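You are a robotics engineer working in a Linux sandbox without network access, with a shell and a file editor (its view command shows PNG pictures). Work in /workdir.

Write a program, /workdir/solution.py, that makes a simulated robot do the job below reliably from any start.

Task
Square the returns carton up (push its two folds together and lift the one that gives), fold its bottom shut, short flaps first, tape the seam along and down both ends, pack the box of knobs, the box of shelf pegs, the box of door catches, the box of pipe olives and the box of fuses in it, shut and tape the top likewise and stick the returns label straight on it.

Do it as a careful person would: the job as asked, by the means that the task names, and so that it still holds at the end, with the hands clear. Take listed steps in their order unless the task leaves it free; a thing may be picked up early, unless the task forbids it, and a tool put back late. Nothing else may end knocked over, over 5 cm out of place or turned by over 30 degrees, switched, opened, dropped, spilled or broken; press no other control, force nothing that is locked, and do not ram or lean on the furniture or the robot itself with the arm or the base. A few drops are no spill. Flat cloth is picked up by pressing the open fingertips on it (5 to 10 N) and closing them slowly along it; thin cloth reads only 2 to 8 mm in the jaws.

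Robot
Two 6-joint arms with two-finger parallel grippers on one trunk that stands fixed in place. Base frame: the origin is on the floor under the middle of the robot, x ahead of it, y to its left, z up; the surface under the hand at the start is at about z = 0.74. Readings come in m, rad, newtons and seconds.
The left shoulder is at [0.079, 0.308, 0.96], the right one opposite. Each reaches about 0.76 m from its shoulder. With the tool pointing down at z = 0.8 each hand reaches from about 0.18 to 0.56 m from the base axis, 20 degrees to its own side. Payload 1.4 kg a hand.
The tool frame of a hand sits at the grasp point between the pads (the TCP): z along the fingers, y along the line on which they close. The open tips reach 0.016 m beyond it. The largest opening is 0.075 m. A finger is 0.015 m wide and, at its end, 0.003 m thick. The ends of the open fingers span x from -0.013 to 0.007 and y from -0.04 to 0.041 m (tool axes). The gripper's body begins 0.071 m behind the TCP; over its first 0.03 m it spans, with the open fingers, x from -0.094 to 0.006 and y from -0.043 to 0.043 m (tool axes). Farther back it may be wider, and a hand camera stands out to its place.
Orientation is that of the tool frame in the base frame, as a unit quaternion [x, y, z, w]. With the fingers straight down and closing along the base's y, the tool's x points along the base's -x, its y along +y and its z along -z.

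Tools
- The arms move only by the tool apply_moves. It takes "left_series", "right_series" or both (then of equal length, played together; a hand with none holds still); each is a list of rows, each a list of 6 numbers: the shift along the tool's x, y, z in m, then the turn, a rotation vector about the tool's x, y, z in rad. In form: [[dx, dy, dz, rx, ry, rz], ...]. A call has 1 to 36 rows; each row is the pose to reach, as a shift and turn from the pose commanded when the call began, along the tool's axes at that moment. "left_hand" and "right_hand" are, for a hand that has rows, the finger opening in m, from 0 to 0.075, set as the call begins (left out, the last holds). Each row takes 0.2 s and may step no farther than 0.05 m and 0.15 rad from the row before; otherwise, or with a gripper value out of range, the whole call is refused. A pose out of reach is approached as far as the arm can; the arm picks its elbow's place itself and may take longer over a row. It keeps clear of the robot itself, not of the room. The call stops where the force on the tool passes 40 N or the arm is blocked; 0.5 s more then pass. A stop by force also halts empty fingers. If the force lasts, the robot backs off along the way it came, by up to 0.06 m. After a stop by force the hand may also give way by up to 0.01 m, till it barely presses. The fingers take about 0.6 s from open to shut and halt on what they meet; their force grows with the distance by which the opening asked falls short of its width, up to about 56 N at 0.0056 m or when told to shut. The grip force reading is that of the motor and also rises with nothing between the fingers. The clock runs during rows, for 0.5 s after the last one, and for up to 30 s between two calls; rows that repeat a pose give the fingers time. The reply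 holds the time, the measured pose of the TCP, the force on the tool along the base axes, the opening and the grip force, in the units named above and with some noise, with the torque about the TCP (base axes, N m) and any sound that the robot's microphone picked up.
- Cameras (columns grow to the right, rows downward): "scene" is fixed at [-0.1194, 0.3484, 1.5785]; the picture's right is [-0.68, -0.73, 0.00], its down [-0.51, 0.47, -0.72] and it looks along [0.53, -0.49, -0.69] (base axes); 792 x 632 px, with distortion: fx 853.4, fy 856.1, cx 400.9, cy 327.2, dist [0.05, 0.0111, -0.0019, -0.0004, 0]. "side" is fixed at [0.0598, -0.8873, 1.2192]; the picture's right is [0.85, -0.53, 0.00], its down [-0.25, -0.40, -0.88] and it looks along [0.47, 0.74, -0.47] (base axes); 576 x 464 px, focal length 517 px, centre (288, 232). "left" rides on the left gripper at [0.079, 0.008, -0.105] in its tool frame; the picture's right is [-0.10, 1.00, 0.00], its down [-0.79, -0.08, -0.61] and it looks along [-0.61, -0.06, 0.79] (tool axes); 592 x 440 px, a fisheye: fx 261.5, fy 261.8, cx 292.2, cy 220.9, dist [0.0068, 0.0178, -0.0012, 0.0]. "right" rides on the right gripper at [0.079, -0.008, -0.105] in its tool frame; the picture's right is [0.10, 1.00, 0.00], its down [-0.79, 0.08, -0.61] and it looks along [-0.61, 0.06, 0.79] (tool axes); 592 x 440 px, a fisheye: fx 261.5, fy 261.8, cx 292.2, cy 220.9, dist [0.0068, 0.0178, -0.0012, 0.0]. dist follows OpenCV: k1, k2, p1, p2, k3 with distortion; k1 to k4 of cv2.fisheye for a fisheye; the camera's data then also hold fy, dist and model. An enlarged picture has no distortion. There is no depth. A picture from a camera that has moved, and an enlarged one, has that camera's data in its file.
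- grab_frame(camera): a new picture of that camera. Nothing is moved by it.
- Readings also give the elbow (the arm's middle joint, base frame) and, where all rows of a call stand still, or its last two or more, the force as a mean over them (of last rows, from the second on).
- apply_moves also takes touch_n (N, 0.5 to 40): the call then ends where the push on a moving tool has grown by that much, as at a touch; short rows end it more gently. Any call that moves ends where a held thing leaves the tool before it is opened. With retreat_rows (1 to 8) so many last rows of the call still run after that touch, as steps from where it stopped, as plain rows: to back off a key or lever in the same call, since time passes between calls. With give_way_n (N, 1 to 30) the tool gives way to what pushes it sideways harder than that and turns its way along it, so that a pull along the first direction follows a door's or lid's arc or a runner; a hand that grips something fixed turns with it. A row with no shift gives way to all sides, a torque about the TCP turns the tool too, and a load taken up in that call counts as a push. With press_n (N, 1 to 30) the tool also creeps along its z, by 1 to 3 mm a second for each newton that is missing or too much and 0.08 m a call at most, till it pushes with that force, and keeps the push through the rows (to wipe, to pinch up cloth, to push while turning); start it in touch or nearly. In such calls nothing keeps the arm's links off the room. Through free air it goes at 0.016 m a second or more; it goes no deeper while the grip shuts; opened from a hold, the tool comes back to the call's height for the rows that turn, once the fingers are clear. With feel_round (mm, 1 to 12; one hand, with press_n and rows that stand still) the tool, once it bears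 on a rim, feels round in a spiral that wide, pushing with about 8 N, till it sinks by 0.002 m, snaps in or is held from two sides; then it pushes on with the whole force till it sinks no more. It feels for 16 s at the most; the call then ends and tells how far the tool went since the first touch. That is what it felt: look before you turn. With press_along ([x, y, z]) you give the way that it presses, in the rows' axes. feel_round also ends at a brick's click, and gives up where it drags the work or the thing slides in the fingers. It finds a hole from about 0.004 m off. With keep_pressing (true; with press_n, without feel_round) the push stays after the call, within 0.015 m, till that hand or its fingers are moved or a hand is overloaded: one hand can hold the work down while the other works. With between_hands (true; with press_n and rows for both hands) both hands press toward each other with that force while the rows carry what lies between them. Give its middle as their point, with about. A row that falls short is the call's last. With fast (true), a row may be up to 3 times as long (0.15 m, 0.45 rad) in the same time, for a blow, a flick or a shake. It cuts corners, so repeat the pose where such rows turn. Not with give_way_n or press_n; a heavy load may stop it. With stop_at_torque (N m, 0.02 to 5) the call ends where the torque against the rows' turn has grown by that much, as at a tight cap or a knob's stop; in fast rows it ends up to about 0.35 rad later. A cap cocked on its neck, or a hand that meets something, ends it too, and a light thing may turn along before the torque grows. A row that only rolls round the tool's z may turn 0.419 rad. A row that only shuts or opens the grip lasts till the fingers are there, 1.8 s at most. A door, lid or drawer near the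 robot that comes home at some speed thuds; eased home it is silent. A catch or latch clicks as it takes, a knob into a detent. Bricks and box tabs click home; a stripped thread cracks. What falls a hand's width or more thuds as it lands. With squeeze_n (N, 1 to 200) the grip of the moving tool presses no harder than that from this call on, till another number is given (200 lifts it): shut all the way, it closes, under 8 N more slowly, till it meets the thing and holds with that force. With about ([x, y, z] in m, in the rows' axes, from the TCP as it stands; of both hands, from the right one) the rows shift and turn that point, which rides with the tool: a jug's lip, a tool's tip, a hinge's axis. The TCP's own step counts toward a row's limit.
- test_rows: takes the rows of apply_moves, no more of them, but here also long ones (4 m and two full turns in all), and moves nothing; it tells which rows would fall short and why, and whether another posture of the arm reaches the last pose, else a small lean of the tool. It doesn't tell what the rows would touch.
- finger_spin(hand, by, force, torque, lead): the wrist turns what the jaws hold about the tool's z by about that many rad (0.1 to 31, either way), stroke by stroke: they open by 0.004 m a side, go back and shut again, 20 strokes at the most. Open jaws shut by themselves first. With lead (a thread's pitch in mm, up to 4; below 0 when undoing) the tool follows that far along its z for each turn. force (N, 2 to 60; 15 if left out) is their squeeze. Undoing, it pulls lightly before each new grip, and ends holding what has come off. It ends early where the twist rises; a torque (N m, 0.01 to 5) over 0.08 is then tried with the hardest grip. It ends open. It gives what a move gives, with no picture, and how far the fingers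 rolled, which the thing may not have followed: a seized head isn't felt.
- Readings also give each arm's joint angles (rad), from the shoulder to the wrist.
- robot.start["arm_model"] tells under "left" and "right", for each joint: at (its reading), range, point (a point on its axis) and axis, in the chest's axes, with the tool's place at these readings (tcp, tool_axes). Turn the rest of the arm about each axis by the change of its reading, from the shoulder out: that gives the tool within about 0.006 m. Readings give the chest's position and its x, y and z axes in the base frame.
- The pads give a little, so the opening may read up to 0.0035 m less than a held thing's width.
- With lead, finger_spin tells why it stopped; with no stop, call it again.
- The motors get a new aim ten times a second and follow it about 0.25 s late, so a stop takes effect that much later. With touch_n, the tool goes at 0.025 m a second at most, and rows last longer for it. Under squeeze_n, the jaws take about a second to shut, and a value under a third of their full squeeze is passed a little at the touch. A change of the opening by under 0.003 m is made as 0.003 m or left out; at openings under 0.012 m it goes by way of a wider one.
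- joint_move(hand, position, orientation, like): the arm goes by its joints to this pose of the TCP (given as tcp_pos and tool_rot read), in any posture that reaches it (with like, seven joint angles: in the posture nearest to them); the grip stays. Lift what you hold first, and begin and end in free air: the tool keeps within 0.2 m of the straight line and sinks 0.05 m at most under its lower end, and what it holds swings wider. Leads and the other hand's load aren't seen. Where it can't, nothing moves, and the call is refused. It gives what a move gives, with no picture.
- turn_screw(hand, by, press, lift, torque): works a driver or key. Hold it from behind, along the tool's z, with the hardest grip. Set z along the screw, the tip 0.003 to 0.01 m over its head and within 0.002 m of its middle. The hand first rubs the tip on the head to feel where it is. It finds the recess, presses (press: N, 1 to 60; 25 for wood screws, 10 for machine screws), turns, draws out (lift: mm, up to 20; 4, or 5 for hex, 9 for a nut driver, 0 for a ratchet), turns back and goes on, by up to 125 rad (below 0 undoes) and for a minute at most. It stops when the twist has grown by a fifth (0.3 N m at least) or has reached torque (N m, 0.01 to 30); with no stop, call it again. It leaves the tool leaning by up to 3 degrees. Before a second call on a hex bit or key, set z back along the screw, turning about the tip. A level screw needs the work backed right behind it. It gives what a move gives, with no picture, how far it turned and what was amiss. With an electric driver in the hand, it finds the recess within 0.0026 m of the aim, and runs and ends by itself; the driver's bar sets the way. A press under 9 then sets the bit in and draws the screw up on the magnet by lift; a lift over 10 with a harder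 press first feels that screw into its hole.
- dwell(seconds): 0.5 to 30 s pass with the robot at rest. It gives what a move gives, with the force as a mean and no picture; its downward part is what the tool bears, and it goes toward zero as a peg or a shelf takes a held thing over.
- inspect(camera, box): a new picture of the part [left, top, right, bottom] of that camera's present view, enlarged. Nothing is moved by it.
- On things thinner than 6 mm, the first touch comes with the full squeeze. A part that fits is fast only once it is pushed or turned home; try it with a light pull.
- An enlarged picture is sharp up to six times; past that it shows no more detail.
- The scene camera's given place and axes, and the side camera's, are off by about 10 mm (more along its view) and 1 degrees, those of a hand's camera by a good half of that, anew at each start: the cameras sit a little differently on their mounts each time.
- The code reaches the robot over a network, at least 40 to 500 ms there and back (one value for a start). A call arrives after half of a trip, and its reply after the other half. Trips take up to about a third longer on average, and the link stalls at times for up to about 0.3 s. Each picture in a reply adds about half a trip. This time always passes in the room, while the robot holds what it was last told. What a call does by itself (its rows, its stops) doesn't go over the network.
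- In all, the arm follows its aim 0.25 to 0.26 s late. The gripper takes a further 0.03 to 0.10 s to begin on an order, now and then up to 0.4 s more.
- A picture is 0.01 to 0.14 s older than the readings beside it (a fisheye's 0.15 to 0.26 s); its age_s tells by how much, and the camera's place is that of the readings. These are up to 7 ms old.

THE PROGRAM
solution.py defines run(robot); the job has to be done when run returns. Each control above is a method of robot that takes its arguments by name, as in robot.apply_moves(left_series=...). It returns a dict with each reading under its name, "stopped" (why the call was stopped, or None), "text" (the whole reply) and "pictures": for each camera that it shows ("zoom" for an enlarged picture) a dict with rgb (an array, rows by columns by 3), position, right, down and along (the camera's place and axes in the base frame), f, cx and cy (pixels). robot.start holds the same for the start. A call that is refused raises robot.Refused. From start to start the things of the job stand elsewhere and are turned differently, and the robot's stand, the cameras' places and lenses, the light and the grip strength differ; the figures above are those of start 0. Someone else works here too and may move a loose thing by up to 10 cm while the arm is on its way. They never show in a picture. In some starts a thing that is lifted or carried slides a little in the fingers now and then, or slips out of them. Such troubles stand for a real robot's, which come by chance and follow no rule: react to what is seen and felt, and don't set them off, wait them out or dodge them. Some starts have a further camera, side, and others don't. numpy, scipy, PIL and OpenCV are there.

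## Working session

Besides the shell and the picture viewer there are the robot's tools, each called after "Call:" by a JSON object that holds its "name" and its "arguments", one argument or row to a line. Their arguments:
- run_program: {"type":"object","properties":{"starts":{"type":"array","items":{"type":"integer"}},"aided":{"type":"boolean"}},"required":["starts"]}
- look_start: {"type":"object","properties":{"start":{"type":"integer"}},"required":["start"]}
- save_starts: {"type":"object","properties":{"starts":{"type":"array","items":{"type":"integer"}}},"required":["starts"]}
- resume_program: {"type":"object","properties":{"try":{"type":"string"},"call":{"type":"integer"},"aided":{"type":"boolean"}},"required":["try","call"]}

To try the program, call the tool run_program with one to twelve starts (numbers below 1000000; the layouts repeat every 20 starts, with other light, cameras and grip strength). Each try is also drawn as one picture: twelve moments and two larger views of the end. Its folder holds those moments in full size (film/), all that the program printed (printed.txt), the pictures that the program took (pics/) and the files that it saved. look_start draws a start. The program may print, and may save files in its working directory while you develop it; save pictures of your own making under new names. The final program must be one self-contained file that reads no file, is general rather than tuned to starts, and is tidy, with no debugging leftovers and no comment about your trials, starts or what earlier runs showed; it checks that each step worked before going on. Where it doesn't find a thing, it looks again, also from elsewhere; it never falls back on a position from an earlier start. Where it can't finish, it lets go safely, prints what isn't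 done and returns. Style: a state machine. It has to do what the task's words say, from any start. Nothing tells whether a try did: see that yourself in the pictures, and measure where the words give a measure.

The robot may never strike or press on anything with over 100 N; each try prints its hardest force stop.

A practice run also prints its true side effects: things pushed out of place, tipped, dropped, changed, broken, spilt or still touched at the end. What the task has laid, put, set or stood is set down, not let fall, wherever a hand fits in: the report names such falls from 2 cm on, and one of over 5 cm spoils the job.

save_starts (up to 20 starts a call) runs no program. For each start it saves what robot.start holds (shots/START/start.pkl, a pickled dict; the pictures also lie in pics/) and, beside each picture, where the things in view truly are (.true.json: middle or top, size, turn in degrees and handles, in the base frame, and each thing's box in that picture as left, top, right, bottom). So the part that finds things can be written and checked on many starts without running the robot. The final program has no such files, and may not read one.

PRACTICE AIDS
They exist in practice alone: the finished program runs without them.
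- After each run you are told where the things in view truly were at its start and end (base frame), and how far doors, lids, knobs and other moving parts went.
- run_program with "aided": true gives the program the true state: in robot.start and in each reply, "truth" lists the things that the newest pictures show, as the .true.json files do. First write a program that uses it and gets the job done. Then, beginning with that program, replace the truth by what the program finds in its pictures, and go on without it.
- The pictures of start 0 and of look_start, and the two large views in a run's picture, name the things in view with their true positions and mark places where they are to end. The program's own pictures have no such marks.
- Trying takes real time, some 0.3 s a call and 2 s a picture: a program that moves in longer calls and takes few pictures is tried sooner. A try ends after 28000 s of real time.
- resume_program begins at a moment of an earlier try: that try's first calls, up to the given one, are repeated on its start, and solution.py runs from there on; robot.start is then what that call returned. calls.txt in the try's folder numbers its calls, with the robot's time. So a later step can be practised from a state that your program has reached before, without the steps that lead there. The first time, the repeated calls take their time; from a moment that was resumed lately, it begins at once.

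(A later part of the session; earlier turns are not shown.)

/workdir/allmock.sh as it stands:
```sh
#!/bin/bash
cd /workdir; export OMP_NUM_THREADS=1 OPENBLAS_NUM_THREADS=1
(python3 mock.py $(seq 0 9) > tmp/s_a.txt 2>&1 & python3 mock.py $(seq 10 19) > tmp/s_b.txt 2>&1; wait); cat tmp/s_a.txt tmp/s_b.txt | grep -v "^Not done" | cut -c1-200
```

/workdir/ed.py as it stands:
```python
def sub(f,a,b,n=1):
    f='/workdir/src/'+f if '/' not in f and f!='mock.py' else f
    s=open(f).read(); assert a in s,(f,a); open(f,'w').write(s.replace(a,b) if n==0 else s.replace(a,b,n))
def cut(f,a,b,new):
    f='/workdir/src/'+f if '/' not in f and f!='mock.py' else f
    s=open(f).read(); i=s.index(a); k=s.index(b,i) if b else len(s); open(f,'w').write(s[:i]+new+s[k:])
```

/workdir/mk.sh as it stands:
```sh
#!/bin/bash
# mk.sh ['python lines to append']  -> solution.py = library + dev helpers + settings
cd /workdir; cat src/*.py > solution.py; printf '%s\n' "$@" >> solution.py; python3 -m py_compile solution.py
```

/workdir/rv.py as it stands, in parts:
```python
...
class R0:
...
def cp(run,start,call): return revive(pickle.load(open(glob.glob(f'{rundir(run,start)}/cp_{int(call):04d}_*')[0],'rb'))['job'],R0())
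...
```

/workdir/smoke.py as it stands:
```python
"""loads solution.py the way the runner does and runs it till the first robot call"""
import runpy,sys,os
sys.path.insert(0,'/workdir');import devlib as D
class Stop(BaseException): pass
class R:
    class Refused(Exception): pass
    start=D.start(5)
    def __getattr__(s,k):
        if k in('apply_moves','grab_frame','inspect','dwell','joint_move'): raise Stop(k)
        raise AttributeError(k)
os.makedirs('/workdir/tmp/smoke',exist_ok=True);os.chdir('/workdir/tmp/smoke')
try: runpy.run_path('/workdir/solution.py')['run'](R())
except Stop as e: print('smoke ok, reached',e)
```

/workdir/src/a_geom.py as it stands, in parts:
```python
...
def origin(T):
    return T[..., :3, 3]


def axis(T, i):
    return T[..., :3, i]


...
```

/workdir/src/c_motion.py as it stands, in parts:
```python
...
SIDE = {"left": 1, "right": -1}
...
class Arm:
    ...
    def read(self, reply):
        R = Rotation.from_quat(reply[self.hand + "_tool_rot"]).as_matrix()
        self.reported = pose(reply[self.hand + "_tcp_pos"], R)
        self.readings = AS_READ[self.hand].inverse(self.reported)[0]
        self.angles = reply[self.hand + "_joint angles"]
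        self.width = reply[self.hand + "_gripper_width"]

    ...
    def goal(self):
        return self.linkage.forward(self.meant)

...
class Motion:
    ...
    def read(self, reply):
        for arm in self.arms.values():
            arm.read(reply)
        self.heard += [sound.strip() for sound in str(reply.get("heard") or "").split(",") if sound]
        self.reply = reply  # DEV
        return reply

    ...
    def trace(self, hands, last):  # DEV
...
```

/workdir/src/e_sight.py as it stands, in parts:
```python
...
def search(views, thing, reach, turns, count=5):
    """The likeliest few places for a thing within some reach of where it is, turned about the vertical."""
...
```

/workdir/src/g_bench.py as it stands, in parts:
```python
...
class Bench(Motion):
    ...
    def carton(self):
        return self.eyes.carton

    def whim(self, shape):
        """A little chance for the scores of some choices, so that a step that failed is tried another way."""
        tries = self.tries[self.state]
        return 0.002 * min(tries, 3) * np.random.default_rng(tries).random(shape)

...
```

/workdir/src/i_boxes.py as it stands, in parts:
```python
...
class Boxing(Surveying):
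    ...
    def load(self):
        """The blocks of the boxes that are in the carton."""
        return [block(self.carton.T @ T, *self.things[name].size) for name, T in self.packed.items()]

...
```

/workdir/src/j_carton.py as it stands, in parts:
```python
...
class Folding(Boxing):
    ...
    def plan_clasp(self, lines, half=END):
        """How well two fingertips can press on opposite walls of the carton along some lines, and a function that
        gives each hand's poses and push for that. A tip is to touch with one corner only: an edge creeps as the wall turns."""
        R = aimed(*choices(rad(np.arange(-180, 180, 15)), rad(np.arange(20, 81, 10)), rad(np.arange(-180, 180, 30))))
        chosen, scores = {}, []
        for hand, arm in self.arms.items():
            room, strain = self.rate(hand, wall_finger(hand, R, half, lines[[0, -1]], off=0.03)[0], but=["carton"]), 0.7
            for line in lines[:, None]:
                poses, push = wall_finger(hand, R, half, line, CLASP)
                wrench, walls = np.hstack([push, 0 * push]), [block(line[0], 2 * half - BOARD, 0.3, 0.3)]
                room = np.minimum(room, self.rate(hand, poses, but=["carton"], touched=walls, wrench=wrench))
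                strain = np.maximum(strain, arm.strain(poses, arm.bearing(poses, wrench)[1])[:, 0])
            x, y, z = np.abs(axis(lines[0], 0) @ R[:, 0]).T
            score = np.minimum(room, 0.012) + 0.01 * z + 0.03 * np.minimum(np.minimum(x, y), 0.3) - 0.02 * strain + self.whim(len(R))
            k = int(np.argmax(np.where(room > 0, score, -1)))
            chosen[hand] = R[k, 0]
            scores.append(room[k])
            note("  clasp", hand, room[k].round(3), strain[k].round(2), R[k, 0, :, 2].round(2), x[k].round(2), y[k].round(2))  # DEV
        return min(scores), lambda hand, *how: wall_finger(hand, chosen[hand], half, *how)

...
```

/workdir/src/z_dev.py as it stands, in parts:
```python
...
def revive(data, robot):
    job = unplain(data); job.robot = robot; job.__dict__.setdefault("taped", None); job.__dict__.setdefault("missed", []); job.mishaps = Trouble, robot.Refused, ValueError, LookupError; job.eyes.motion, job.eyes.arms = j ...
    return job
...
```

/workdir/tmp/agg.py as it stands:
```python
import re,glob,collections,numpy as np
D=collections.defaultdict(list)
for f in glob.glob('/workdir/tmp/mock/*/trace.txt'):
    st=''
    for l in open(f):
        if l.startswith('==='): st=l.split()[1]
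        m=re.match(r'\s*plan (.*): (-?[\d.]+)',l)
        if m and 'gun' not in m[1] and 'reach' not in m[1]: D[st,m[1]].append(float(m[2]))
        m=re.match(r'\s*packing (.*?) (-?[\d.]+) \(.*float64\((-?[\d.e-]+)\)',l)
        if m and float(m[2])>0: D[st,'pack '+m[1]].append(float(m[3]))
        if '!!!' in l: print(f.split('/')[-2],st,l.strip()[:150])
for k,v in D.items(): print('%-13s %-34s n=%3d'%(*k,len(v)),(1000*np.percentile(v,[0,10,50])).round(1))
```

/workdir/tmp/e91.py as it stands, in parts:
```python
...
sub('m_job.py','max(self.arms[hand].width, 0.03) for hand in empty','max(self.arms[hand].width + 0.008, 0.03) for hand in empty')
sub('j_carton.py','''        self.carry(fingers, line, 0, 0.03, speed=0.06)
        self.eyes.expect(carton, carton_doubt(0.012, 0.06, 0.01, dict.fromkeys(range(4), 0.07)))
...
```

```bash
cd /workdir && cut -c1-200 runs/086_start333/trace.txt | tail -22; ./py - <<'E'
import rv, numpy as np
from rv import *
job=cp('081',333,421)
print(type(job))
E
sed -n 1,30p rv.py
```

```text
    [431] t=682.9 l p=[308,-49,841] e=[-1,0,-4] a=1 F=[0,0,-1] w=0 r p=[494,-268,843] e=[0,1,1] a=0 F=[-1,0,-2] w=0
    [432] t=684.2 l p=[311,-50,847] e=[1,-2,2] a=0 F=[0,0,0] w=0
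    [433] t=685.7 l p=[314,-54,842] e=[-3,1,-2] a=1 F=[-2,2,1] w=0 r p=[490,-264,843] e=[3,-2,1] a=1 F=[2,-2,-2] w=0
    [434] t=688.1 l p=[314,-53,840] e=[-3,3,-4] a=2 F=[-7,7,1] w=0 r p=[492,-263,841] e=[5,-1,-1] a=2 F=[8,-9,-1] w=0
  clasp misses [[-0.3, -0.2, -4.8], [2.1, 2.0, -1.1]]
    [435] t=690.1 l p=[310,-49,846] e=[-1,2,2] a=1 F=[2,-1,-2] w=0 r p=[492,-267,845] e=[0,0,2] a=0 F=[-3,2,0] w=0
    [436] t=691.3 l p=[311,-50,847] e=[-2,2,3] a=1 F=[-1,1,-2] w=0 r p=[488,-266,842] e=[-3,0,0] a=1 F=[2,-1,0] w=0
    [437] t=692.7 l p=[314,-52,847] e=[-3,4,3] a=1 F=[-2,3,1] w=0 r p=[487,-264,844] e=[0,-2,1] a=1 F=[3,-3,-2] w=0
    [438] t=695.2 l p=[313,-51,845] e=[-3,5,0] a=2 F=[-8,9,0] w=0 r p=[487,-264,842] e=[0,-2,0] a=2 F=[7,-7,-1] w=0
  clasp misses [[0.8, 0.8, -0.2], [-1.0, -0.9, -0.1]]
    [439] t=699.6 l p=[374,-39,972] e=[21,-17,54] a=11 F=[0,0,-1] w=0 r p=[490,-203,923] e=[-34,24,7] a=11 F=[0,0,0] w=0 | heard: thud
!!! TROUBLE TURN the carton is not between the fingertips
    [440] t=700.8 l p=[374,-36,982] e=[0,3,10] a=1 F=[-1,0,-1] w=0 r p=[488,-204,925] e=[-2,-1,3] a=0 F=[2,-2,0] w=0
    [441] t=702.5 l p=[374,-36,982] e=[0,3,10] a=1 F=[-1,0,-2] w=0
    [442] t=704.1 r p=[480,-239,977] e=[-4,0,6] a=0 F=[-3,3,0] w=0
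=== TURN call 442 t=704.1 real 56
    [444] t=708.0 l p=[365,61,1031] e=[-1,1,-3] a=0 F=[-1,-1,-2] w=0 r p=[391,-223,1036] e=[0,1,-1] a=0 F=[2,-2,2] w=0
  see watch [448] sc+si+le+ri share 0.45 m 0.45 n 599 0.66/0.36/0.35/0.36 p [ 0.402 -0.129  0.875] wall [ 0.465 -0.07   0.874] yaw -47.1 up -1.00 corner 89 flaps [-1, -2, -6, 2] TRUE [0.417, -0.055, 0
  see seek [450] sc+si+le+ri share 0.88 m 0.88 n 479 0.89/0.81/0.84/1.00 p [ 0.372 -0.132  0.877] wall [ 0.413 -0.056  0.877] yaw -28.9 up -1.00 corner 90 flaps [-1, 0, 0, -1] TRUE [0.417, -0.055, 0.7
  see rival [450] sc+si+le+ri share 0.95 m 0.95 n 524 0.98/0.95/0.93/0.94 p [ 0.372 -0.132  0.792] wall [ 0.33  -0.208  0.792] yaw -29.1 up 1.00 corner 90 flaps [1, 0, 2, 0] TRUE [0.417, -0.055, 0.792
=== TURN call 450 t=708.0 real 71
=== PACK call 450 t=708.0 real 71
<class 'rv.Job'>
"""review helpers: from rv import *; job,views,fit=see('051',5,'0036')"""
import sys,os,glob,pickle
sys.path.insert(0,'/workdir')
exec(''.join(open(f).read() for f in sorted(glob.glob('/workdir/src/*.py'))))
def note(*a): print(*a)
class R0:
    Refused=Exception
def rundir(run,start): return glob.glob(f'/workdir/runs/{run}*_start{start}')[0]
def see(run,start,call,k=0):
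    f=sorted(glob.glob(f'{rundir(run,start)}/see/{int(call):04d}_*.pkl'))[k]
    d=pickle.load(open(f,'rb'));job=revive(d['job'],R0());views=unplain(d['views'])
    for v,im in zip(views,d['images']):
        v.rgb=cv2.imdecode(im,1);v.tone=np.log(cv2.GaussianBlur(v.rgb.astype(np.float32),(0,0),0.7)+8)@TONES
        R=pickle.load(open('/workdir/tmp/tones.pkl','rb'))
        v.tone-=v.cast if hasattr(v,'cast') else (R[start,v.camera]['kraft']-KRAFT_TONE)*(0,1,1) if (start,v.camera) in R else 0
    return job,views,unplain(d['fit'])
def cp(run,start,call): return revive(pickle.load(open(glob.glob(f'{rundir(run,start)}/cp_{int(call):04d}_*')[0],'rb'))['job'],R0())
def tile(ims,cols,w=520,out='/workdir/tmp/a.png'):
    ims=[cv2.resize(i,(w,int(w*ims[0].shape[0]/ims[0].shape[1])),interpolation=cv2.INTER_AREA if i.shape[1]>w else cv2.INTER_CUBIC) for i in ims]
    ims+=[0*ims[0]]*(-len(ims)%cols)
    cv2.imwrite(out,np.vstack([np.hstack(ims[i:i+cols]) for i in range(0,len(ims),cols)])[:,:,::-1])
def mark(im,uv,c=(0,255,0),s=1,o=(0,0),r=2):
    for p in np.reshape(uv,(-1,2)): cv2.circle(im,tuple((((p-o+0.5)*s-0.5)*16).astype(int).tolist()),int(16*r),c,-1,cv2.LINE_AA,4)
def pic(run,start,call):
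    d=rundir(run,start);calls=[int(l.split()[0]) for l in open(d+'/calls.txt') if 'grab_frame' in l or 'inspect' in l]
    fs=sorted(glob.glob(d+'/pics/*.png'),key=lambda f:int(os.path.basename(f).split('_')[0]))[-len(calls):]
    return cv2.imread(fs[calls.index(call)])[:,:,::-1].copy()
```

```bash
cd /workdir && cat > tmp/q9.py <<'E'
from rv import *
import re
for d in sorted(glob.glob('runs/073_*')+glob.glob('runs/081_*')+glob.glob('runs/085_*')):
    L=open(d+'/trace.txt').read().split('\n')
    for i,l in enumerate(L):
        if 'plan turn the carton over' in l:
            c=[int(re.search(r'\[(\d+)\]',x).group(1)) for x in L[i:i+8] if 'see watch' in x]
            if not c: continue
            f=sorted(glob.glob(f'{d}/see/{c[0]:04d}_*.pkl'))[0]
            job=revive(pickle.load(open(f,'rb'))['job'],R0())
            out=[]
            for hand,arm in job.arms.items():
                n=SIDE[hand]*axis(job.carton.T,0)
                n=n*np.sign(n@(origin(job.carton.T)-origin(arm.goal)))
                R=arm.goal[:3,:3]
                out.append((R.T@n).round(2)); out.append(np.round(arm.meant,2))
            print(d[5:],*out[2:],out[0], origin(job.carton.T).round(3))
E
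./py tmp/q9.py
```

```text
073_start266 [ 0.29 -0.81  0.5 ] [-0.31  0.91  1.58  0.72 -1.03  1.42] [-0.33  0.38  0.86] [ 0.432 -0.124  0.877]
073_start268 [ 0.31 -0.79  0.53] [-0.43  0.9   1.6   0.92 -1.02  1.28] [-0.37  0.35  0.86] [ 0.398 -0.156  0.878]
073_start269 [ 0.3  -0.8   0.52] [-0.35  0.99  1.41  0.99 -1.02  1.44] [-0.36  0.36  0.86] [ 0.417 -0.145  0.877]
073_start273 [0.27 0.83 0.5 ] [-0.32  0.9   1.34  0.92 -1.21 -1.26] [-0.31  0.44  0.84] [ 0.441 -0.153  0.878]
073_start274 [ 0.27 -0.83  0.48] [-0.3   0.99  1.41  0.87 -1.02  1.44] [-0.31  0.4   0.86] [ 0.438 -0.138  0.876]
073_start275 [ 0.19 -0.83  0.52] [-0.34  1.13  1.24  1.   -1.19  1.31] [-0.3   0.4   0.86] [ 0.448 -0.145  0.879]
073_start281 [ 0.17 -0.87  0.46] [-0.23  1.22  1.08  0.83 -1.17  1.64] [-0.27 -0.33  0.9 ] [ 0.485 -0.116  0.878]
073_start282 [ 0.3  -0.81  0.51] [-0.4   0.91  1.57  0.85 -1.03  1.3 ] [-0.35  0.38  0.86] [ 0.419 -0.151  0.877]
073_start287 [ 0.3  -0.81  0.51] [-0.39  0.93  1.53  0.89 -1.01  1.35] [-0.35  0.38  0.86] [ 0.414 -0.15   0.877]
073_start292 [ 0.18 -0.85  0.49] [-0.34  1.13  1.25  0.92 -1.24  1.33] [-0.3   0.44  0.84] [ 0.456 -0.143  0.877]
073_start296 [ 0.18 -0.86  0.48] [-0.4   1.09  1.38  1.04 -1.21  1.24] [-0.29  0.46  0.84] [ 0.411 -0.155  0.877]
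073_start299 [ 0.29 -0.82  0.5 ] [-0.4   0.89  1.61  0.88 -1.04  1.32] [-0.34  0.39  0.85] [ 0.399 -0.148  0.877]
081_start316 [ 0.31 -0.79  0.53] [-0.43  0.95  1.5   0.99 -1.03  1.29] [-0.37  0.35  0.86] [ 0.412 -0.161  0.877]
081_start317 [ 0.29 -0.82  0.5 ] [-0.37  0.92  1.55  0.83 -1.06  1.37] [-0.35  0.39  0.85] [ 0.418 -0.143  0.877]
081_start318 [ 0.18 -0.84  0.52] [-0.37  1.01  1.51  0.86 -1.18  1.18] [-0.32  0.42  0.85] [ 0.419 -0.147  0.877]
081_start319 [ 0.3  -0.8   0.51] [-0.39  0.95  1.48  0.93 -1.04  1.34] [-0.35  0.37  0.86] [ 0.417 -0.15   0.877]
081_start322 [ 0.29 -0.81  0.51] [-0.38  0.88  1.61  0.79 -1.03  1.36] [-0.35  0.38  0.85] [ 0.418 -0.14   0.878]
081_start333 [0.27 0.82 0.5 ] [-0.3   0.81  1.52  0.78 -1.21 -1.2 ] [-0.31  0.44  0.84] [ 0.425 -0.141  0.877]
081_start334 [ 0.28 -0.82  0.49] [-0.35  0.97  1.44  0.92 -1.02  1.37] [-0.34  0.4   0.85] [ 0.424 -0.147  0.878]
081_start335 [ 0.19 -0.84  0.52] [-0.37  1.1   1.34  0.98 -1.18  1.28] [-0.32  0.42  0.85] [ 0.432 -0.147  0.877]
081_start351 [ 0.29 -0.82  0.5 ] [-0.36  0.87  1.64  0.77 -0.99  1.37] [-0.34  0.39  0.85] [ 0.41  -0.143  0.878]
081_start368 [ 0.3  -0.81  0.51] [-0.41  0.93  1.54  0.92 -1.02  1.32] [-0.35  0.38  0.86] [ 0.408 -0.156  0.878]
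085_start333 [ 0.47 -0.68  0.56] [-0.31  0.99  1.25  1.11 -0.81  1.07] [-0.31  0.44  0.84] [ 0.425 -0.141  0.877]
```

```bash
cd /workdir && ./py - <<'E'
from ed import *
sub('j_carton.py','''            score = np.minimum(room, 0.012) + 0.01 * z + 0.03 * np.minimum(np.minimum(x, y), 0.3) - 0.02 * strain + self.whim(len(R))
''','''            score = np.minimum(room, 0.012) + 0.01 * z + 0.03 * np.minimum(np.minimum(x, y), 0.3) - 0.02 * strain
            score += self.whim(len(R)) - 0.012 * (z < 0.7) * (R[:, 0, 2, 0] < 0)
''')
sub('j_carton.py','''A tip is to touch with one corner only: an edge creeps as the wall turns."""''','''A tip is to touch with one corner only: an edge creeps as the wall turns.
        A hand that slants along the wall keeps its camera up."""''')
E
./mk.sh 'STOP=("PACK",)' 'RESUME="081"' && ./py smoke.py
```

```text
smoke ok, reached grab_frame
```

Call:
{"name": "resume_program", "arguments": {
  "try": "081_start333",
  "call": 421,
  "aided": true
}}

```text
start 333: the program ran to its end; ended at 715 s after 26 calls; force stops 0; side effects: none; picture: runs/087_start333/film.png
truly, at the start (base frame, m): returns carton middle [0.362, -0.171, 0.742], turned -79.0 degrees; box of knobs middle [0.525, 0.057, 0.758], turned -89.0 degrees; returns carton inside top [0.318, -0.18, 0.828], turned -79.0 degrees; box of shelf pegs middle [0.335, 0.051, 0.755], turned 55.0 degrees; box of door catches middle [0.417, 0.268, 0.757], turned 106.0 degrees; box of pipe olives middle [0.443, 0.054, 0.756], turned -95.0 degrees; box of fuses middle [0.616, 0.065, 0.754], turned -147.0 degrees; returns label middle [0.536, 0.209, 0.815], turned -112.0 degrees; returns carton front bottom flap middle [0.27, -0.189, 0.742], turned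 to 0.0 degrees (shut 90.0, open 0.0); returns carton left bottom flap middle [0.267, -0.154, 0.749], turned to 0.0 degrees (shut 90.0, open 0.0); returns carton left wall middle [0.355, -0.136, 0.749], turned to 2.0 degrees (shut 90.0, open 0.0); returns carton back bottom flap middle [0.304, -0.356, 0.752], turned to 0.0 degrees (shut 90.0, open 0.0); returns carton back wall middle [0.396, -0.337, 0.752], turned to 178.0 degrees (shut 90.0, open 0.0); returns carton front top flap middle [0.454, -0.152, 0.742], turned to 0.0 degrees (shut 90.0, open 0.0); returns carton left top flap middle [0.443, -0.118, 0.749], turned to 0.0 degrees (shut 90.0, open 0.0); returns carton right bottom flap middle [0.314, -0.389, 0.745], turned to -0.0 degrees (shut 90.0, open 0.0)
truly, at the end (base frame, m): returns carton middle [0.532, -0.098, 0.792], turned -54.0 degrees; box of knobs middle [0.373, 0.157, 0.758], turned -56.0 degrees; returns carton inside top [0.462, -0.149, 0.748], turned -54.0 degrees; box of shelf pegs middle [0.335, 0.051, 0.755], turned 55.0 degrees; box of door catches middle [0.417, 0.268, 0.757], turned 106.0 degrees; box of pipe olives middle [0.276, 0.118, 0.756], turned -120.0 degrees; box of fuses middle [0.282, -0.651, 0.754], turned 91.0 degrees; returns label middle [0.536, 0.209, 0.815], turned -112.0 degrees; returns carton back top flap middle [0.392, -0.201, 0.886], turned to -0.4 degrees (shut 90.0, open 0.0); returns carton left top flap middle [0.391, -0.051, 0.882], turned to 0.1 degrees (shut 90.0, open 0.0); returns carton right top flap middle [0.534, -0.248, 0.882], turned to 0.0 degrees (shut 90.0, open 0.0); returns carton front top flap middle [0.532, -0.099, 0.886], turned to 1.3 degrees (shut 90.0, open 0.0); returns carton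 back wall middle [0.392, -0.201, 0.792], turned to 90.3 degrees (shut 90.0, open 0.0); returns carton left wall middle [0.391, -0.051, 0.792], turned to 89.7 degrees (shut 90.0, open 0.0); returns carton right wall middle [0.533, -0.248, 0.792], turned to 89.7 degrees (shut 90.0, open 0.0); returns carton right bottom flap middle [0.508, -0.213, 0.749], turned to 93.9 degrees (shut 90.0, open 0.0)
truly, parts that move: returns carton front bottom flap turns from 90 (shut) to 0 (open) degrees: 0 at the start, 0 to 90.3 on the way, 90.2 at the end; returns carton left bottom flap turns from 90 (shut) to 0 (open) degrees: 0 at the start, 0 to 90.4 on the way, 90 at the end; returns carton left wall turns from 90 (shut) to 0 (open) degrees: 2 at the start, 2 to 89.7 on the way, 89.7 at the end; returns carton back bottom flap turns from 90 (shut) to 0 (open) degrees: 0 at the start, 0 to 90.3 on the way, 90.2 at the end; returns carton back wall turns from 90 (shut) to 0 (open) degrees: 178 at the start, 90.3 to 178 on the way, 90.3 at the end; returns carton front top flap turns from 90 (shut) to 0 (open) degrees: 0 at the start, 0 to 1.7 on the way, 1.3 at the end; returns carton left top flap turns from 90 (shut) to 0 (open) degrees: 0 at the start, -0.1 to 0.1 on the way, 0.1 at the end; returns carton right bottom flap turns from 90 (shut) to 0 (open) degrees: -0 at the start, -0 to 98 on the way, 93.9 at the end
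```

```bash
cd /workdir && cut -c1-200 runs/087_start333/trace.txt | head -30; ./mk.sh "" && SEED=1 ./allmock.sh >/dev/null 2>&1; ./py tmp/agg.py | tail -40; grep -h "clasp right" tmp/mock/*/trace.txt | sort | uniq -c | sort -rn | head -40
```

```text
resumed /workdir/runs/081_start333/cp_0421_TURN.pkl
=== TURN call 421 t=667.3 real 1
  clasp left 0.017 0.7 [ 0.43 -0.75 -0.5 ] 0.31 0.44
  clasp right 0.008 0.7 [ 0.    0.77 -0.64] 0.47 0.68
  plan turn the carton over: 0.0078 (1 of 1)
    [423] t=672.8 l p=[296,-32,845] e=[0,2,0] a=0 F=[0,0,2] w=0 r p=[512,-282,849] e=[1,0,2] a=1 F=[-2,2,0] w=0
  see watch [427] sc+si+le+ri share 0.94 m 0.94 n 529 0.87/1.00/0.88/0.99 p [ 0.425 -0.141  0.876] wall [ 0.489 -0.082  0.876] yaw -47.1 up -1.00 corner 90 flaps [0, 2, 0, 0] TRUE [0.363, -0.199, 0.87
  see rival [427] sc+si+le+ri share 0.74 m 0.74 n 601 0.61/0.86/0.70/0.78 p [ 0.425 -0.141  0.792] wall [ 0.361 -0.2    0.793] yaw -47.6 up 1.00 corner 90 flaps [-1, 1, 0, 2] TRUE [0.363, -0.199, 0.87
    [428] t=677.4 l p=[308,-49,844] e=[-2,0,0] a=0 F=[-1,1,0] w=0 r p=[495,-267,844] e=[-2,0,-3] a=1 F=[3,-3,-1] w=0
    [429] t=678.8 r p=[497,-267,847] e=[0,0,0] a=0 F=[0,-1,0] w=0
    [430] t=680.2 l p=[313,-53,839] e=[-4,3,-5] a=1 F=[-2,1,1] w=0 r p=[493,-262,847] e=[2,-2,1] a=1 F=[3,-3,0] w=0
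    [431] t=682.8 l p=[312,-51,837] e=[-5,5,-8] a=2 F=[-9,9,1] w=0 r p=[494,-261,847] e=[4,-1,0] a=1 F=[6,-7,1] w=0
  clasp misses [[-0.1, -0.1, -8.0], [1.5, 1.4, 0.1]]
    [432] t=684.7 l p=[311,-51,846] e=[-1,-1,1] a=1 F=[2,-2,0] w=0 r p=[497,-266,851] e=[1,0,5] a=1 F=[0,0,0] w=0
    [433] t=685.9 l p=[311,-50,847] e=[-1,1,3] a=1 F=[0,0,-1] w=0 r p=[492,-263,845] e=[-3,1,-1] a=1 F=[2,-2,0] w=0
    [434] t=687.2 l p=[313,-51,845] e=[-4,5,0] a=1 F=[-2,1,1] w=0 r p=[492,-261,846] e=[1,-2,0] a=1 F=[3,-3,-1] w=0
    [435] t=689.8 l p=[312,-51,843] e=[-5,5,-1] a=2 F=[-8,8,-1] w=0 r p=[493,-261,846] e=[2,-1,0] a=2 F=[5,-7,0] w=0
  clasp misses [[-0.3, -0.3, -1.7], [0.5, 0.5, -0.4]]
    [436] t=694.2 l p=[349,-19,921] e=[-5,3,3] a=0 F=[-7,8,-1] w=0 r p=[529,-231,921] e=[2,-5,0] a=1 F=[5,-7,-1] w=0
    [438] t=698.4 l p=[294,-101,918] e=[-4,7,5] a=1 F=[-8,12,0] w=0 r p=[457,-330,911] e=[1,-4,-5] a=1 F=[8,-8,-1] w=0
    [440] t=704.7 l p=[400,-23,842] e=[3,9,6] a=2 F=[-5,8,0] w=0 r p=[554,-255,836] e=[0,-6,-3] a=1 F=[7,-8,0] w=0
    [441] t=707.5 l p=[380,-8,846] e=[2,0,10] a=1 F=[1,-1,-1] w=0 r p=[580,-275,833] e=[7,-2,-5] a=4 q=0.74/0.69 F=[-2,2,0] w=0
    [443] t=711.4 l p=[398,47,948] e=[-2,1,-3] a=0 F=[0,0,-1] w=0 r p=[451,-192,974] e=[0,3,1] a=0 F=[2,-1,1] w=0
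  see watch [447] sc+si+le+ri share 0.95 m 0.95 n 718 1.00/0.91/0.98/0.89 p [ 0.46  -0.151  0.792] wall [ 0.39  -0.202  0.792] yaw -54.2 up 1.00 corner 90 flaps [-1, 1, 1, 0] TRUE [0.532, -0.098, 0.79
  see rival [447] sc+si+le+ri share 0.92 m 0.92 n 642 0.98/0.81/0.93/0.94 p [ 0.461 -0.151  0.878] wall [ 0.531 -0.1    0.877] yaw -54.4 up -1.00 corner 90 flaps [0, 0, -1, 1] TRUE [0.532, -0.098, 0.7
=== PACK call 447 t=711.4 real 89
SQUARE        square the carton                  n= 20 [ 5.7 18.6 21.7]
STAND         stand the carton up                n= 20 [12.3 16.4 24.4]
BOTTOM_SHORT  bend a flap                        n= 40 [13.4 13.8 18.8]
BOTTOM_SHORT  push two flaps in                  n= 20 [ 6.6 11.2 15.5]
BOTTOM_LONG   bend a flap                        n= 40 [15.2 15.2 15.4]
BOTTOM_LONG   push two flaps in                  n= 20 [31.5 31.5 31.8]
BOTTOM_TAPE   tape the carton where it stands    n= 20 [15.  18.3 21.5]
TURN          turn the carton over               n= 20 [ 5.2 12.1 12.1]
PACK          pack knobs                         n= 20 [2.3 5.7 6.6]
PACK          pack shelf pegs                    n= 20 [4.6 4.8 7.9]
PACK          pack door catches                  n= 20 [-3.3 -3.1 -1.3]
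PACK          pack pipe olives                   n= 20 [3.9 4.4 6.7]
PACK          pack fuses                         n= 20 [3.  3.9 5. ]
TOP_SHORT     bend a flap                        n= 40 [18.8 18.8 19.3]
TOP_SHORT     push two flaps in                  n= 20 [10.2 13.4 15.3]
TOP_LONG      bend a flap                        n= 40 [ 5.7  6.5 11.1]
TOP_LONG      push two flaps in                  n= 20 [31.4 31.4 31.8]
TOP_TAPE      draw the carton into place         n=  4 [16.6 16.6 16.6]
TOP_TAPE      tape the carton where it stands    n= 20 [15.1 16.6 16.6]
PEEL          carry the label                    n= 20 [ 95.7 101.7 106. ]
PEEL          press the label on                 n= 20 [19. 19. 19.]
BOTTOM_TAPE   draw the carton into place         n=  1 [14.9 14.9 14.9]
     18   clasp right 0.012 0.7 [ 0.22  0.84 -0.5 ] 0.29 0.82
      1   clasp right 0.012 0.7 [ 0.24  0.91 -0.34] 0.19 0.84
      1   clasp right 0.005 0.7 [ 0.24  0.91 -0.34] 0.17 0.87
```

```bash
cd /workdir; for i in $(seq 0 19); do grep -c "!!!" tmp/mock/$i/trace.txt | tr '\n' ' '; done; echo; tail -qn1 tmp/mock/*/trace.txt | cut -c1-60 | sort | uniq -c | head; cp -r src bak/src_088; ./mk.sh "" && ./py smoke.py; df -h . | tail -1
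```

```text
0 0 0 0 0 0 0 0 0 0 0 0 0 0 0 0 0 0 0 0 
      1 === DONE t=1019 calls 484 pics 269 cpu 16
      1 === DONE t=1039 calls 477 pics 263 cpu 15
      1 === DONE t=1062 calls 496 pics 281 cpu 19
      1 === DONE t=902 calls 413 pics 233 cpu 16
      1 === DONE t=902 calls 419 pics 239 cpu 17
      1 === DONE t=905 calls 412 pics 233 cpu 17
      1 === DONE t=921 calls 423 pics 239 cpu 15
      1 === DONE t=924 calls 423 pics 239 cpu 13
      1 === DONE t=927 calls 417 pics 233 cpu 16
      1 === DONE t=930 calls 429 pics 239 cpu 13
smoke ok, reached grab_frame
/dev/vda        252G   12G   70G  15% /
```

Call:
{"name": "run_program", "arguments": {
  "starts": [400,421,403,424,405,406,427,409,410,412,433,432],
  "aided": true
}}

```text
start 400: the program ran to its end; ended at 1087 s after 967 calls; force stops 0; side effects: none; picture: runs/088_start400/film.png
truly, at the start (base frame, m): returns carton middle [0.429, -0.235, 0.742], turned -83.0 degrees; box of knobs middle [0.407, -0.046, 0.758], turned 76.0 degrees; returns carton inside top [0.385, -0.24, 0.828], turned -83.0 degrees; box of shelf pegs middle [0.35, 0.102, 0.755], turned 19.0 degrees; box of door catches middle [0.514, 0.089, 0.757], turned -113.0 degrees; box of pipe olives middle [0.516, -0.035, 0.756], turned -37.0 degrees; box of fuses middle [0.399, 0.252, 0.754], turned -30.0 degrees; returns label middle [0.654, 0.06, 0.815], turned -97.0 degrees; returns carton left bottom flap middle [0.335, -0.211, 0.749], turned to 0.0 degrees (shut 90.0, open 0.0); returns carton front bottom flap middle [0.336, -0.246, 0.742], turned to 0.0 degrees (shut 90.0, open 0.0); returns carton left wall middle [0.425, -0.2, 0.749], turned to 2.0 degrees (shut 90.0, open 0.0); returns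 carton left top flap middle [0.514, -0.189, 0.749], turned to 0.0 degrees (shut 90.0, open 0.0); returns carton back bottom flap middle [0.357, -0.415, 0.752], turned to 0.0 degrees (shut 90.0, open 0.0); returns carton front top flap middle [0.522, -0.223, 0.742], turned to 0.0 degrees (shut 90.0, open 0.0); returns carton back wall middle [0.45, -0.403, 0.752], turned to 178.0 degrees (shut 90.0, open 0.0); returns carton right bottom flap middle [0.365, -0.449, 0.745], turned to -0.0 degrees (shut 90.0, open 0.0)
truly, at the end (base frame, m): returns carton middle [0.538, -0.097, 0.792], turned -49.0 degrees; box of knobs middle [0.511, -0.123, 0.765], turned -50.0 degrees; box of shelf pegs middle [0.474, -0.156, 0.76], turned -48.0 degrees; box of door catches middle [0.431, -0.195, 0.764], turned 132.0 degrees; box of pipe olives middle [0.507, -0.13, 0.799], turned 132.0 degrees; box of fuses middle [0.438, -0.187, 0.795], turned 132.0 degrees; returns label middle [0.506, -0.124, 0.845], turned -138.0 degrees; returns carton back top flap middle [0.442, -0.186, 0.843], turned to 90.3 degrees (shut 90.0, open 0.0); returns carton right top flap middle [0.526, -0.215, 0.836], turned to 93.6 degrees (shut 90.0, open 0.0); returns carton front top flap middle [0.506, -0.126, 0.843], turned to 90.3 degrees (shut 90.0, open 0.0); returns carton left top flap middle [0.423, -0.096, 0.839], turned to 90.1 degrees (shut 90.0, open 0.0); returns carton back wall middle [0.41, -0.214, 0.792], turned to 91.0 degrees (shut 90.0, open 0.0); returns carton right wall middle [0.554, -0.247, 0.792], turned to 89.0 degrees (shut 90.0, open 0.0); returns carton left wall middle [0.394, -0.064, 0.792], turned to 89.0 degrees (shut 90.0, open 0.0); returns carton back bottom flap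 middle [0.442, -0.186, 0.742], turned to 90.0 degrees (shut 90.0, open 0.0); returns carton right bottom flap middle [0.526, -0.215, 0.745], turned to 89.7 degrees (shut 90.0, open 0.0)
truly, parts that move: returns carton left bottom flap turns from 90 (shut) to 0 (open) degrees: 0 at the start, -0.1 to 143.3 on the way, 89.7 at the end; returns carton front bottom flap turns from 90 (shut) to 0 (open) degrees: 0 at the start, -3.2 to 90.3 on the way, 90 at the end; returns carton left wall turns from 90 (shut) to 0 (open) degrees: 2 at the start, 2 to 135 on the way, 89 at the end; returns carton left top flap turns from 90 (shut) to 0 (open) degrees: 0 at the start, -0.3 to 142.4 on the way, 90.1 at the end; returns carton back bottom flap turns from 90 (shut) to 0 (open) degrees: 0 at the start, -4 to 90.3 on the way, 90 at the end; returns carton front top flap turns from 90 (shut) to 0 (open) degrees: 0 at the start, -0.9 to 90.3 on the way, 90.3 at the end; returns carton back wall turns from 90 (shut) to 0 (open) degrees: 178 at the start, 45 to 178 on the way, 91 at the end; returns carton right bottom flap turns from 90 (shut) to 0 (open) degrees: -0 at the start, -0.6 to 145.5 on the way, 89.7 at the end
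The carton is packed, taped and labelled.

start 421: the program ran to its end; ended at 1511 s after 950 calls; force stops 0; side effects: none; picture: runs/088_start421/film.png
truly, at the start (base frame, m): returns carton middle [0.477, -0.344, 0.742], turned -82.0 degrees; box of knobs middle [0.54, -0.133, 0.758], turned 134.0 degrees; returns carton inside top [0.433, -0.35, 0.828], turned -82.0 degrees; box of shelf pegs middle [0.439, 0.0, 0.755], turned -163.0 degrees; box of door catches middle [0.485, 0.133, 0.757], turned -170.0 degrees; box of pipe olives middle [0.576, -0.022, 0.756], turned -120.0 degrees; box of fuses middle [0.682, -0.095, 0.754], turned -15.0 degrees; returns label middle [0.672, 0.044, 0.815], turned -76.0 degrees; returns carton left bottom flap middle [0.383, -0.321, 0.749], turned to 0.0 degrees (shut 90.0, open 0.0); returns carton front bottom flap middle [0.384, -0.357, 0.742], turned to 0.0 degrees (shut 90.0, open 0.0); returns carton left wall middle [0.472, -0.309, 0.749], turned to 2.0 degrees (shut 90.0, open 0.0); returns carton left top flap middle [0.561, -0.297, 0.749], turned to 0.0 degrees (shut 90.0, open 0.0); returns carton back bottom flap middle [0.407, -0.525, 0.752], turned to 0.0 degrees (shut 90.0, open 0.0); returns carton front top flap middle [0.57, -0.331, 0.742], turned to 0.0 degrees (shut 90.0, open 0.0); returns carton right bottom flap middle [0.415, -0.559, 0.745], turned to -0.0 degrees (shut 90.0, open 0.0); returns carton back wall middle [0.5, -0.512, 0.752], turned to 178.0 degrees (shut 90.0, open 0.0)
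truly, at the end (base frame, m): returns carton middle [0.541, -0.083, 0.792], turned -50.0 degrees; box of knobs middle [0.516, -0.104, 0.765], turned -51.0 degrees; returns carton inside top [0.474, -0.138, 0.748], turned -50.0 degrees; box of shelf pegs middle [0.478, -0.137, 0.76], turned 126.0 degrees; box of door catches middle [0.432, -0.171, 0.764], turned 129.0 degrees; box of pipe olives middle [0.51, -0.111, 0.799], turned -51.0 degrees; box of fuses middle [0.437, -0.167, 0.795], turned 128.0 degrees; returns label middle [0.513, -0.105, 0.845], turned -140.0 degrees; returns carton back top flap middle [0.444, -0.17, 0.843], turned to 90.3 degrees (shut 90.0, open 0.0); returns carton left top flap middle [0.427, -0.079, 0.838], turned to 90.9 degrees (shut 90.0, open 0.0); returns carton front top flap middle [0.508, -0.111, 0.843], turned to 90.3 degrees (shut 90.0, open 0.0); returns carton right top flap middle [0.525, -0.201, 0.836], turned to 94.8 degrees (shut 90.0, open 0.0); returns carton back wall middle [0.41, -0.197, 0.792], turned to 91.6 degrees (shut 90.0, open 0.0); returns carton left wall middle [0.398, -0.046, 0.792], turned to 88.4 degrees (shut 90.0, open 0.0); returns carton back bottom flap middle [0.444, -0.17, 0.742], turned to 90.0 degrees (shut 90.0, open 0.0); returns carton right wall middle [0.553, -0.234, 0.792], turned to 88.4 degrees (shut 90.0, open 0.0)
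truly, parts that move: returns carton left bottom flap turns from 90 (shut) to 0 (open) degrees: 0 at the start, 0 to 144.9 on the way, 89.7 at the end; returns carton front bottom flap turns from 90 (shut) to 0 (open) degrees: 0 at the start, -4 to 90.3 on the way, 90 at the end; returns carton left wall turns from 90 (shut) to 0 (open) degrees: 2 at the start, 2 to 135 on the way, 88.4 at the end; returns carton left top flap turns from 90 (shut) to 0 (open) degrees: 0 at the start, -0.2 to 149.5 on the way, 90.9 at the end; returns carton back bottom flap turns from 90 (shut) to 0 (open) degrees: 0 at the start, -2.3 to 90.3 on the way, 90 at the end; returns carton front top flap turns from 90 (shut) to 0 (open) degrees: 0 at the start, -1.4 to 90.3 on the way, 90.3 at the end; returns carton right bottom flap turns from 90 (shut) to 0 (open) degrees: -0 at the start, -0 to 157.3 on the way, 89.7 at the end; returns carton back wall turns from 90 (shut) to 0 (open) degrees: 178 at the start, 45 to 178 on the way, 91.6 at the end
The carton is packed, taped and labelled.

start 403: the program ran to its end; ended at 1240 s after 959 calls; force stops 0; side effects: none; picture: runs/088_start403/film.png
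truly, at the start (base frame, m): returns carton middle [0.408, -0.199, 0.742], turned -70.0 degrees; box of knobs middle [0.345, 0.019, 0.758], turned 7.0 degrees; returns carton inside top [0.367, -0.214, 0.828], turned -70.0 degrees; box of shelf pegs middle [0.455, 0.074, 0.755], turned 13.0 degrees; box of door catches middle [0.402, 0.175, 0.757], turned -140.0 degrees; box of pipe olives middle [0.479, 0.0, 0.756], turned 5.0 degrees; box of fuses middle [0.591, -0.034, 0.754], turned -157.0 degrees; returns label middle [0.589, 0.101, 0.815], turned -53.0 degrees; returns carton left bottom flap middle [0.312, -0.197, 0.749], turned to 0.0 degrees (shut 90.0, open 0.0); returns carton front bottom flap middle [0.32, -0.231, 0.742], turned to 0.0 degrees (shut 90.0, open 0.0); returns carton left wall middle [0.396, -0.166, 0.749], turned to 2.0 degrees (shut 90.0, open 0.0); returns carton left top flap middle [0.481, -0.135, 0.749], turned to 0.0 degrees (shut 90.0, open 0.0); returns carton front top flap middle [0.497, -0.166, 0.742], turned to 0.0 degrees (shut 90.0, open 0.0); returns carton back bottom flap middle [0.379, -0.391, 0.752], turned to 0.0 degrees (shut 90.0, open 0.0); label feeder middle [0.609, 0.117, 0.777], turned -53.0 degrees; returns carton back wall middle [0.467, -0.358, 0.752], turned to 178.0 degrees (shut 90.0, open 0.0)
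truly, at the end (base frame, m): returns carton middle [0.536, -0.097, 0.792], turned -48.0 degrees; box of knobs middle [0.51, -0.123, 0.765], turned -46.0 degrees; box of shelf pegs middle [0.469, -0.156, 0.76], turned -46.0 degrees; box of door catches middle [0.428, -0.196, 0.764], turned -50.0 degrees; box of pipe olives middle [0.505, -0.129, 0.799], turned -48.0 degrees; returns label middle [0.508, -0.124, 0.845], turned -140.0 degrees; returns carton back top flap middle [0.441, -0.187, 0.843], turned to 90.4 degrees (shut 90.0, open 0.0); returns carton front top flap middle [0.504, -0.126, 0.843], turned to 90.3 degrees (shut 90.0, open 0.0); returns carton left top flap middle [0.421, -0.097, 0.838], turned to 91.2 degrees (shut 90.0, open 0.0); returns carton right top flap middle [0.525, -0.215, 0.836], turned to 94.6 degrees (shut 90.0, open 0.0); returns carton back wall middle [0.409, -0.216, 0.792], turned to 91.2 degrees (shut 90.0, open 0.0); returns carton left wall middle [0.391, -0.066, 0.792], turned to 88.8 degrees (shut 90.0, open 0.0); returns carton right wall middle [0.554, -0.247, 0.792], turned to 88.8 degrees (shut 90.0, open 0.0); returns carton back bottom flap middle [0.441, -0.187, 0.742], turned to 90.0 degrees (shut 90.0, open 0.0); returns carton left bottom flap middle [0.421, -0.097, 0.745], turned to 89.7 degrees (shut 90.0, open 0.0); returns carton front bottom flap middle [0.504, -0.126, 0.742], turned to 90.0 degrees (shut 90.0, open 0.0)
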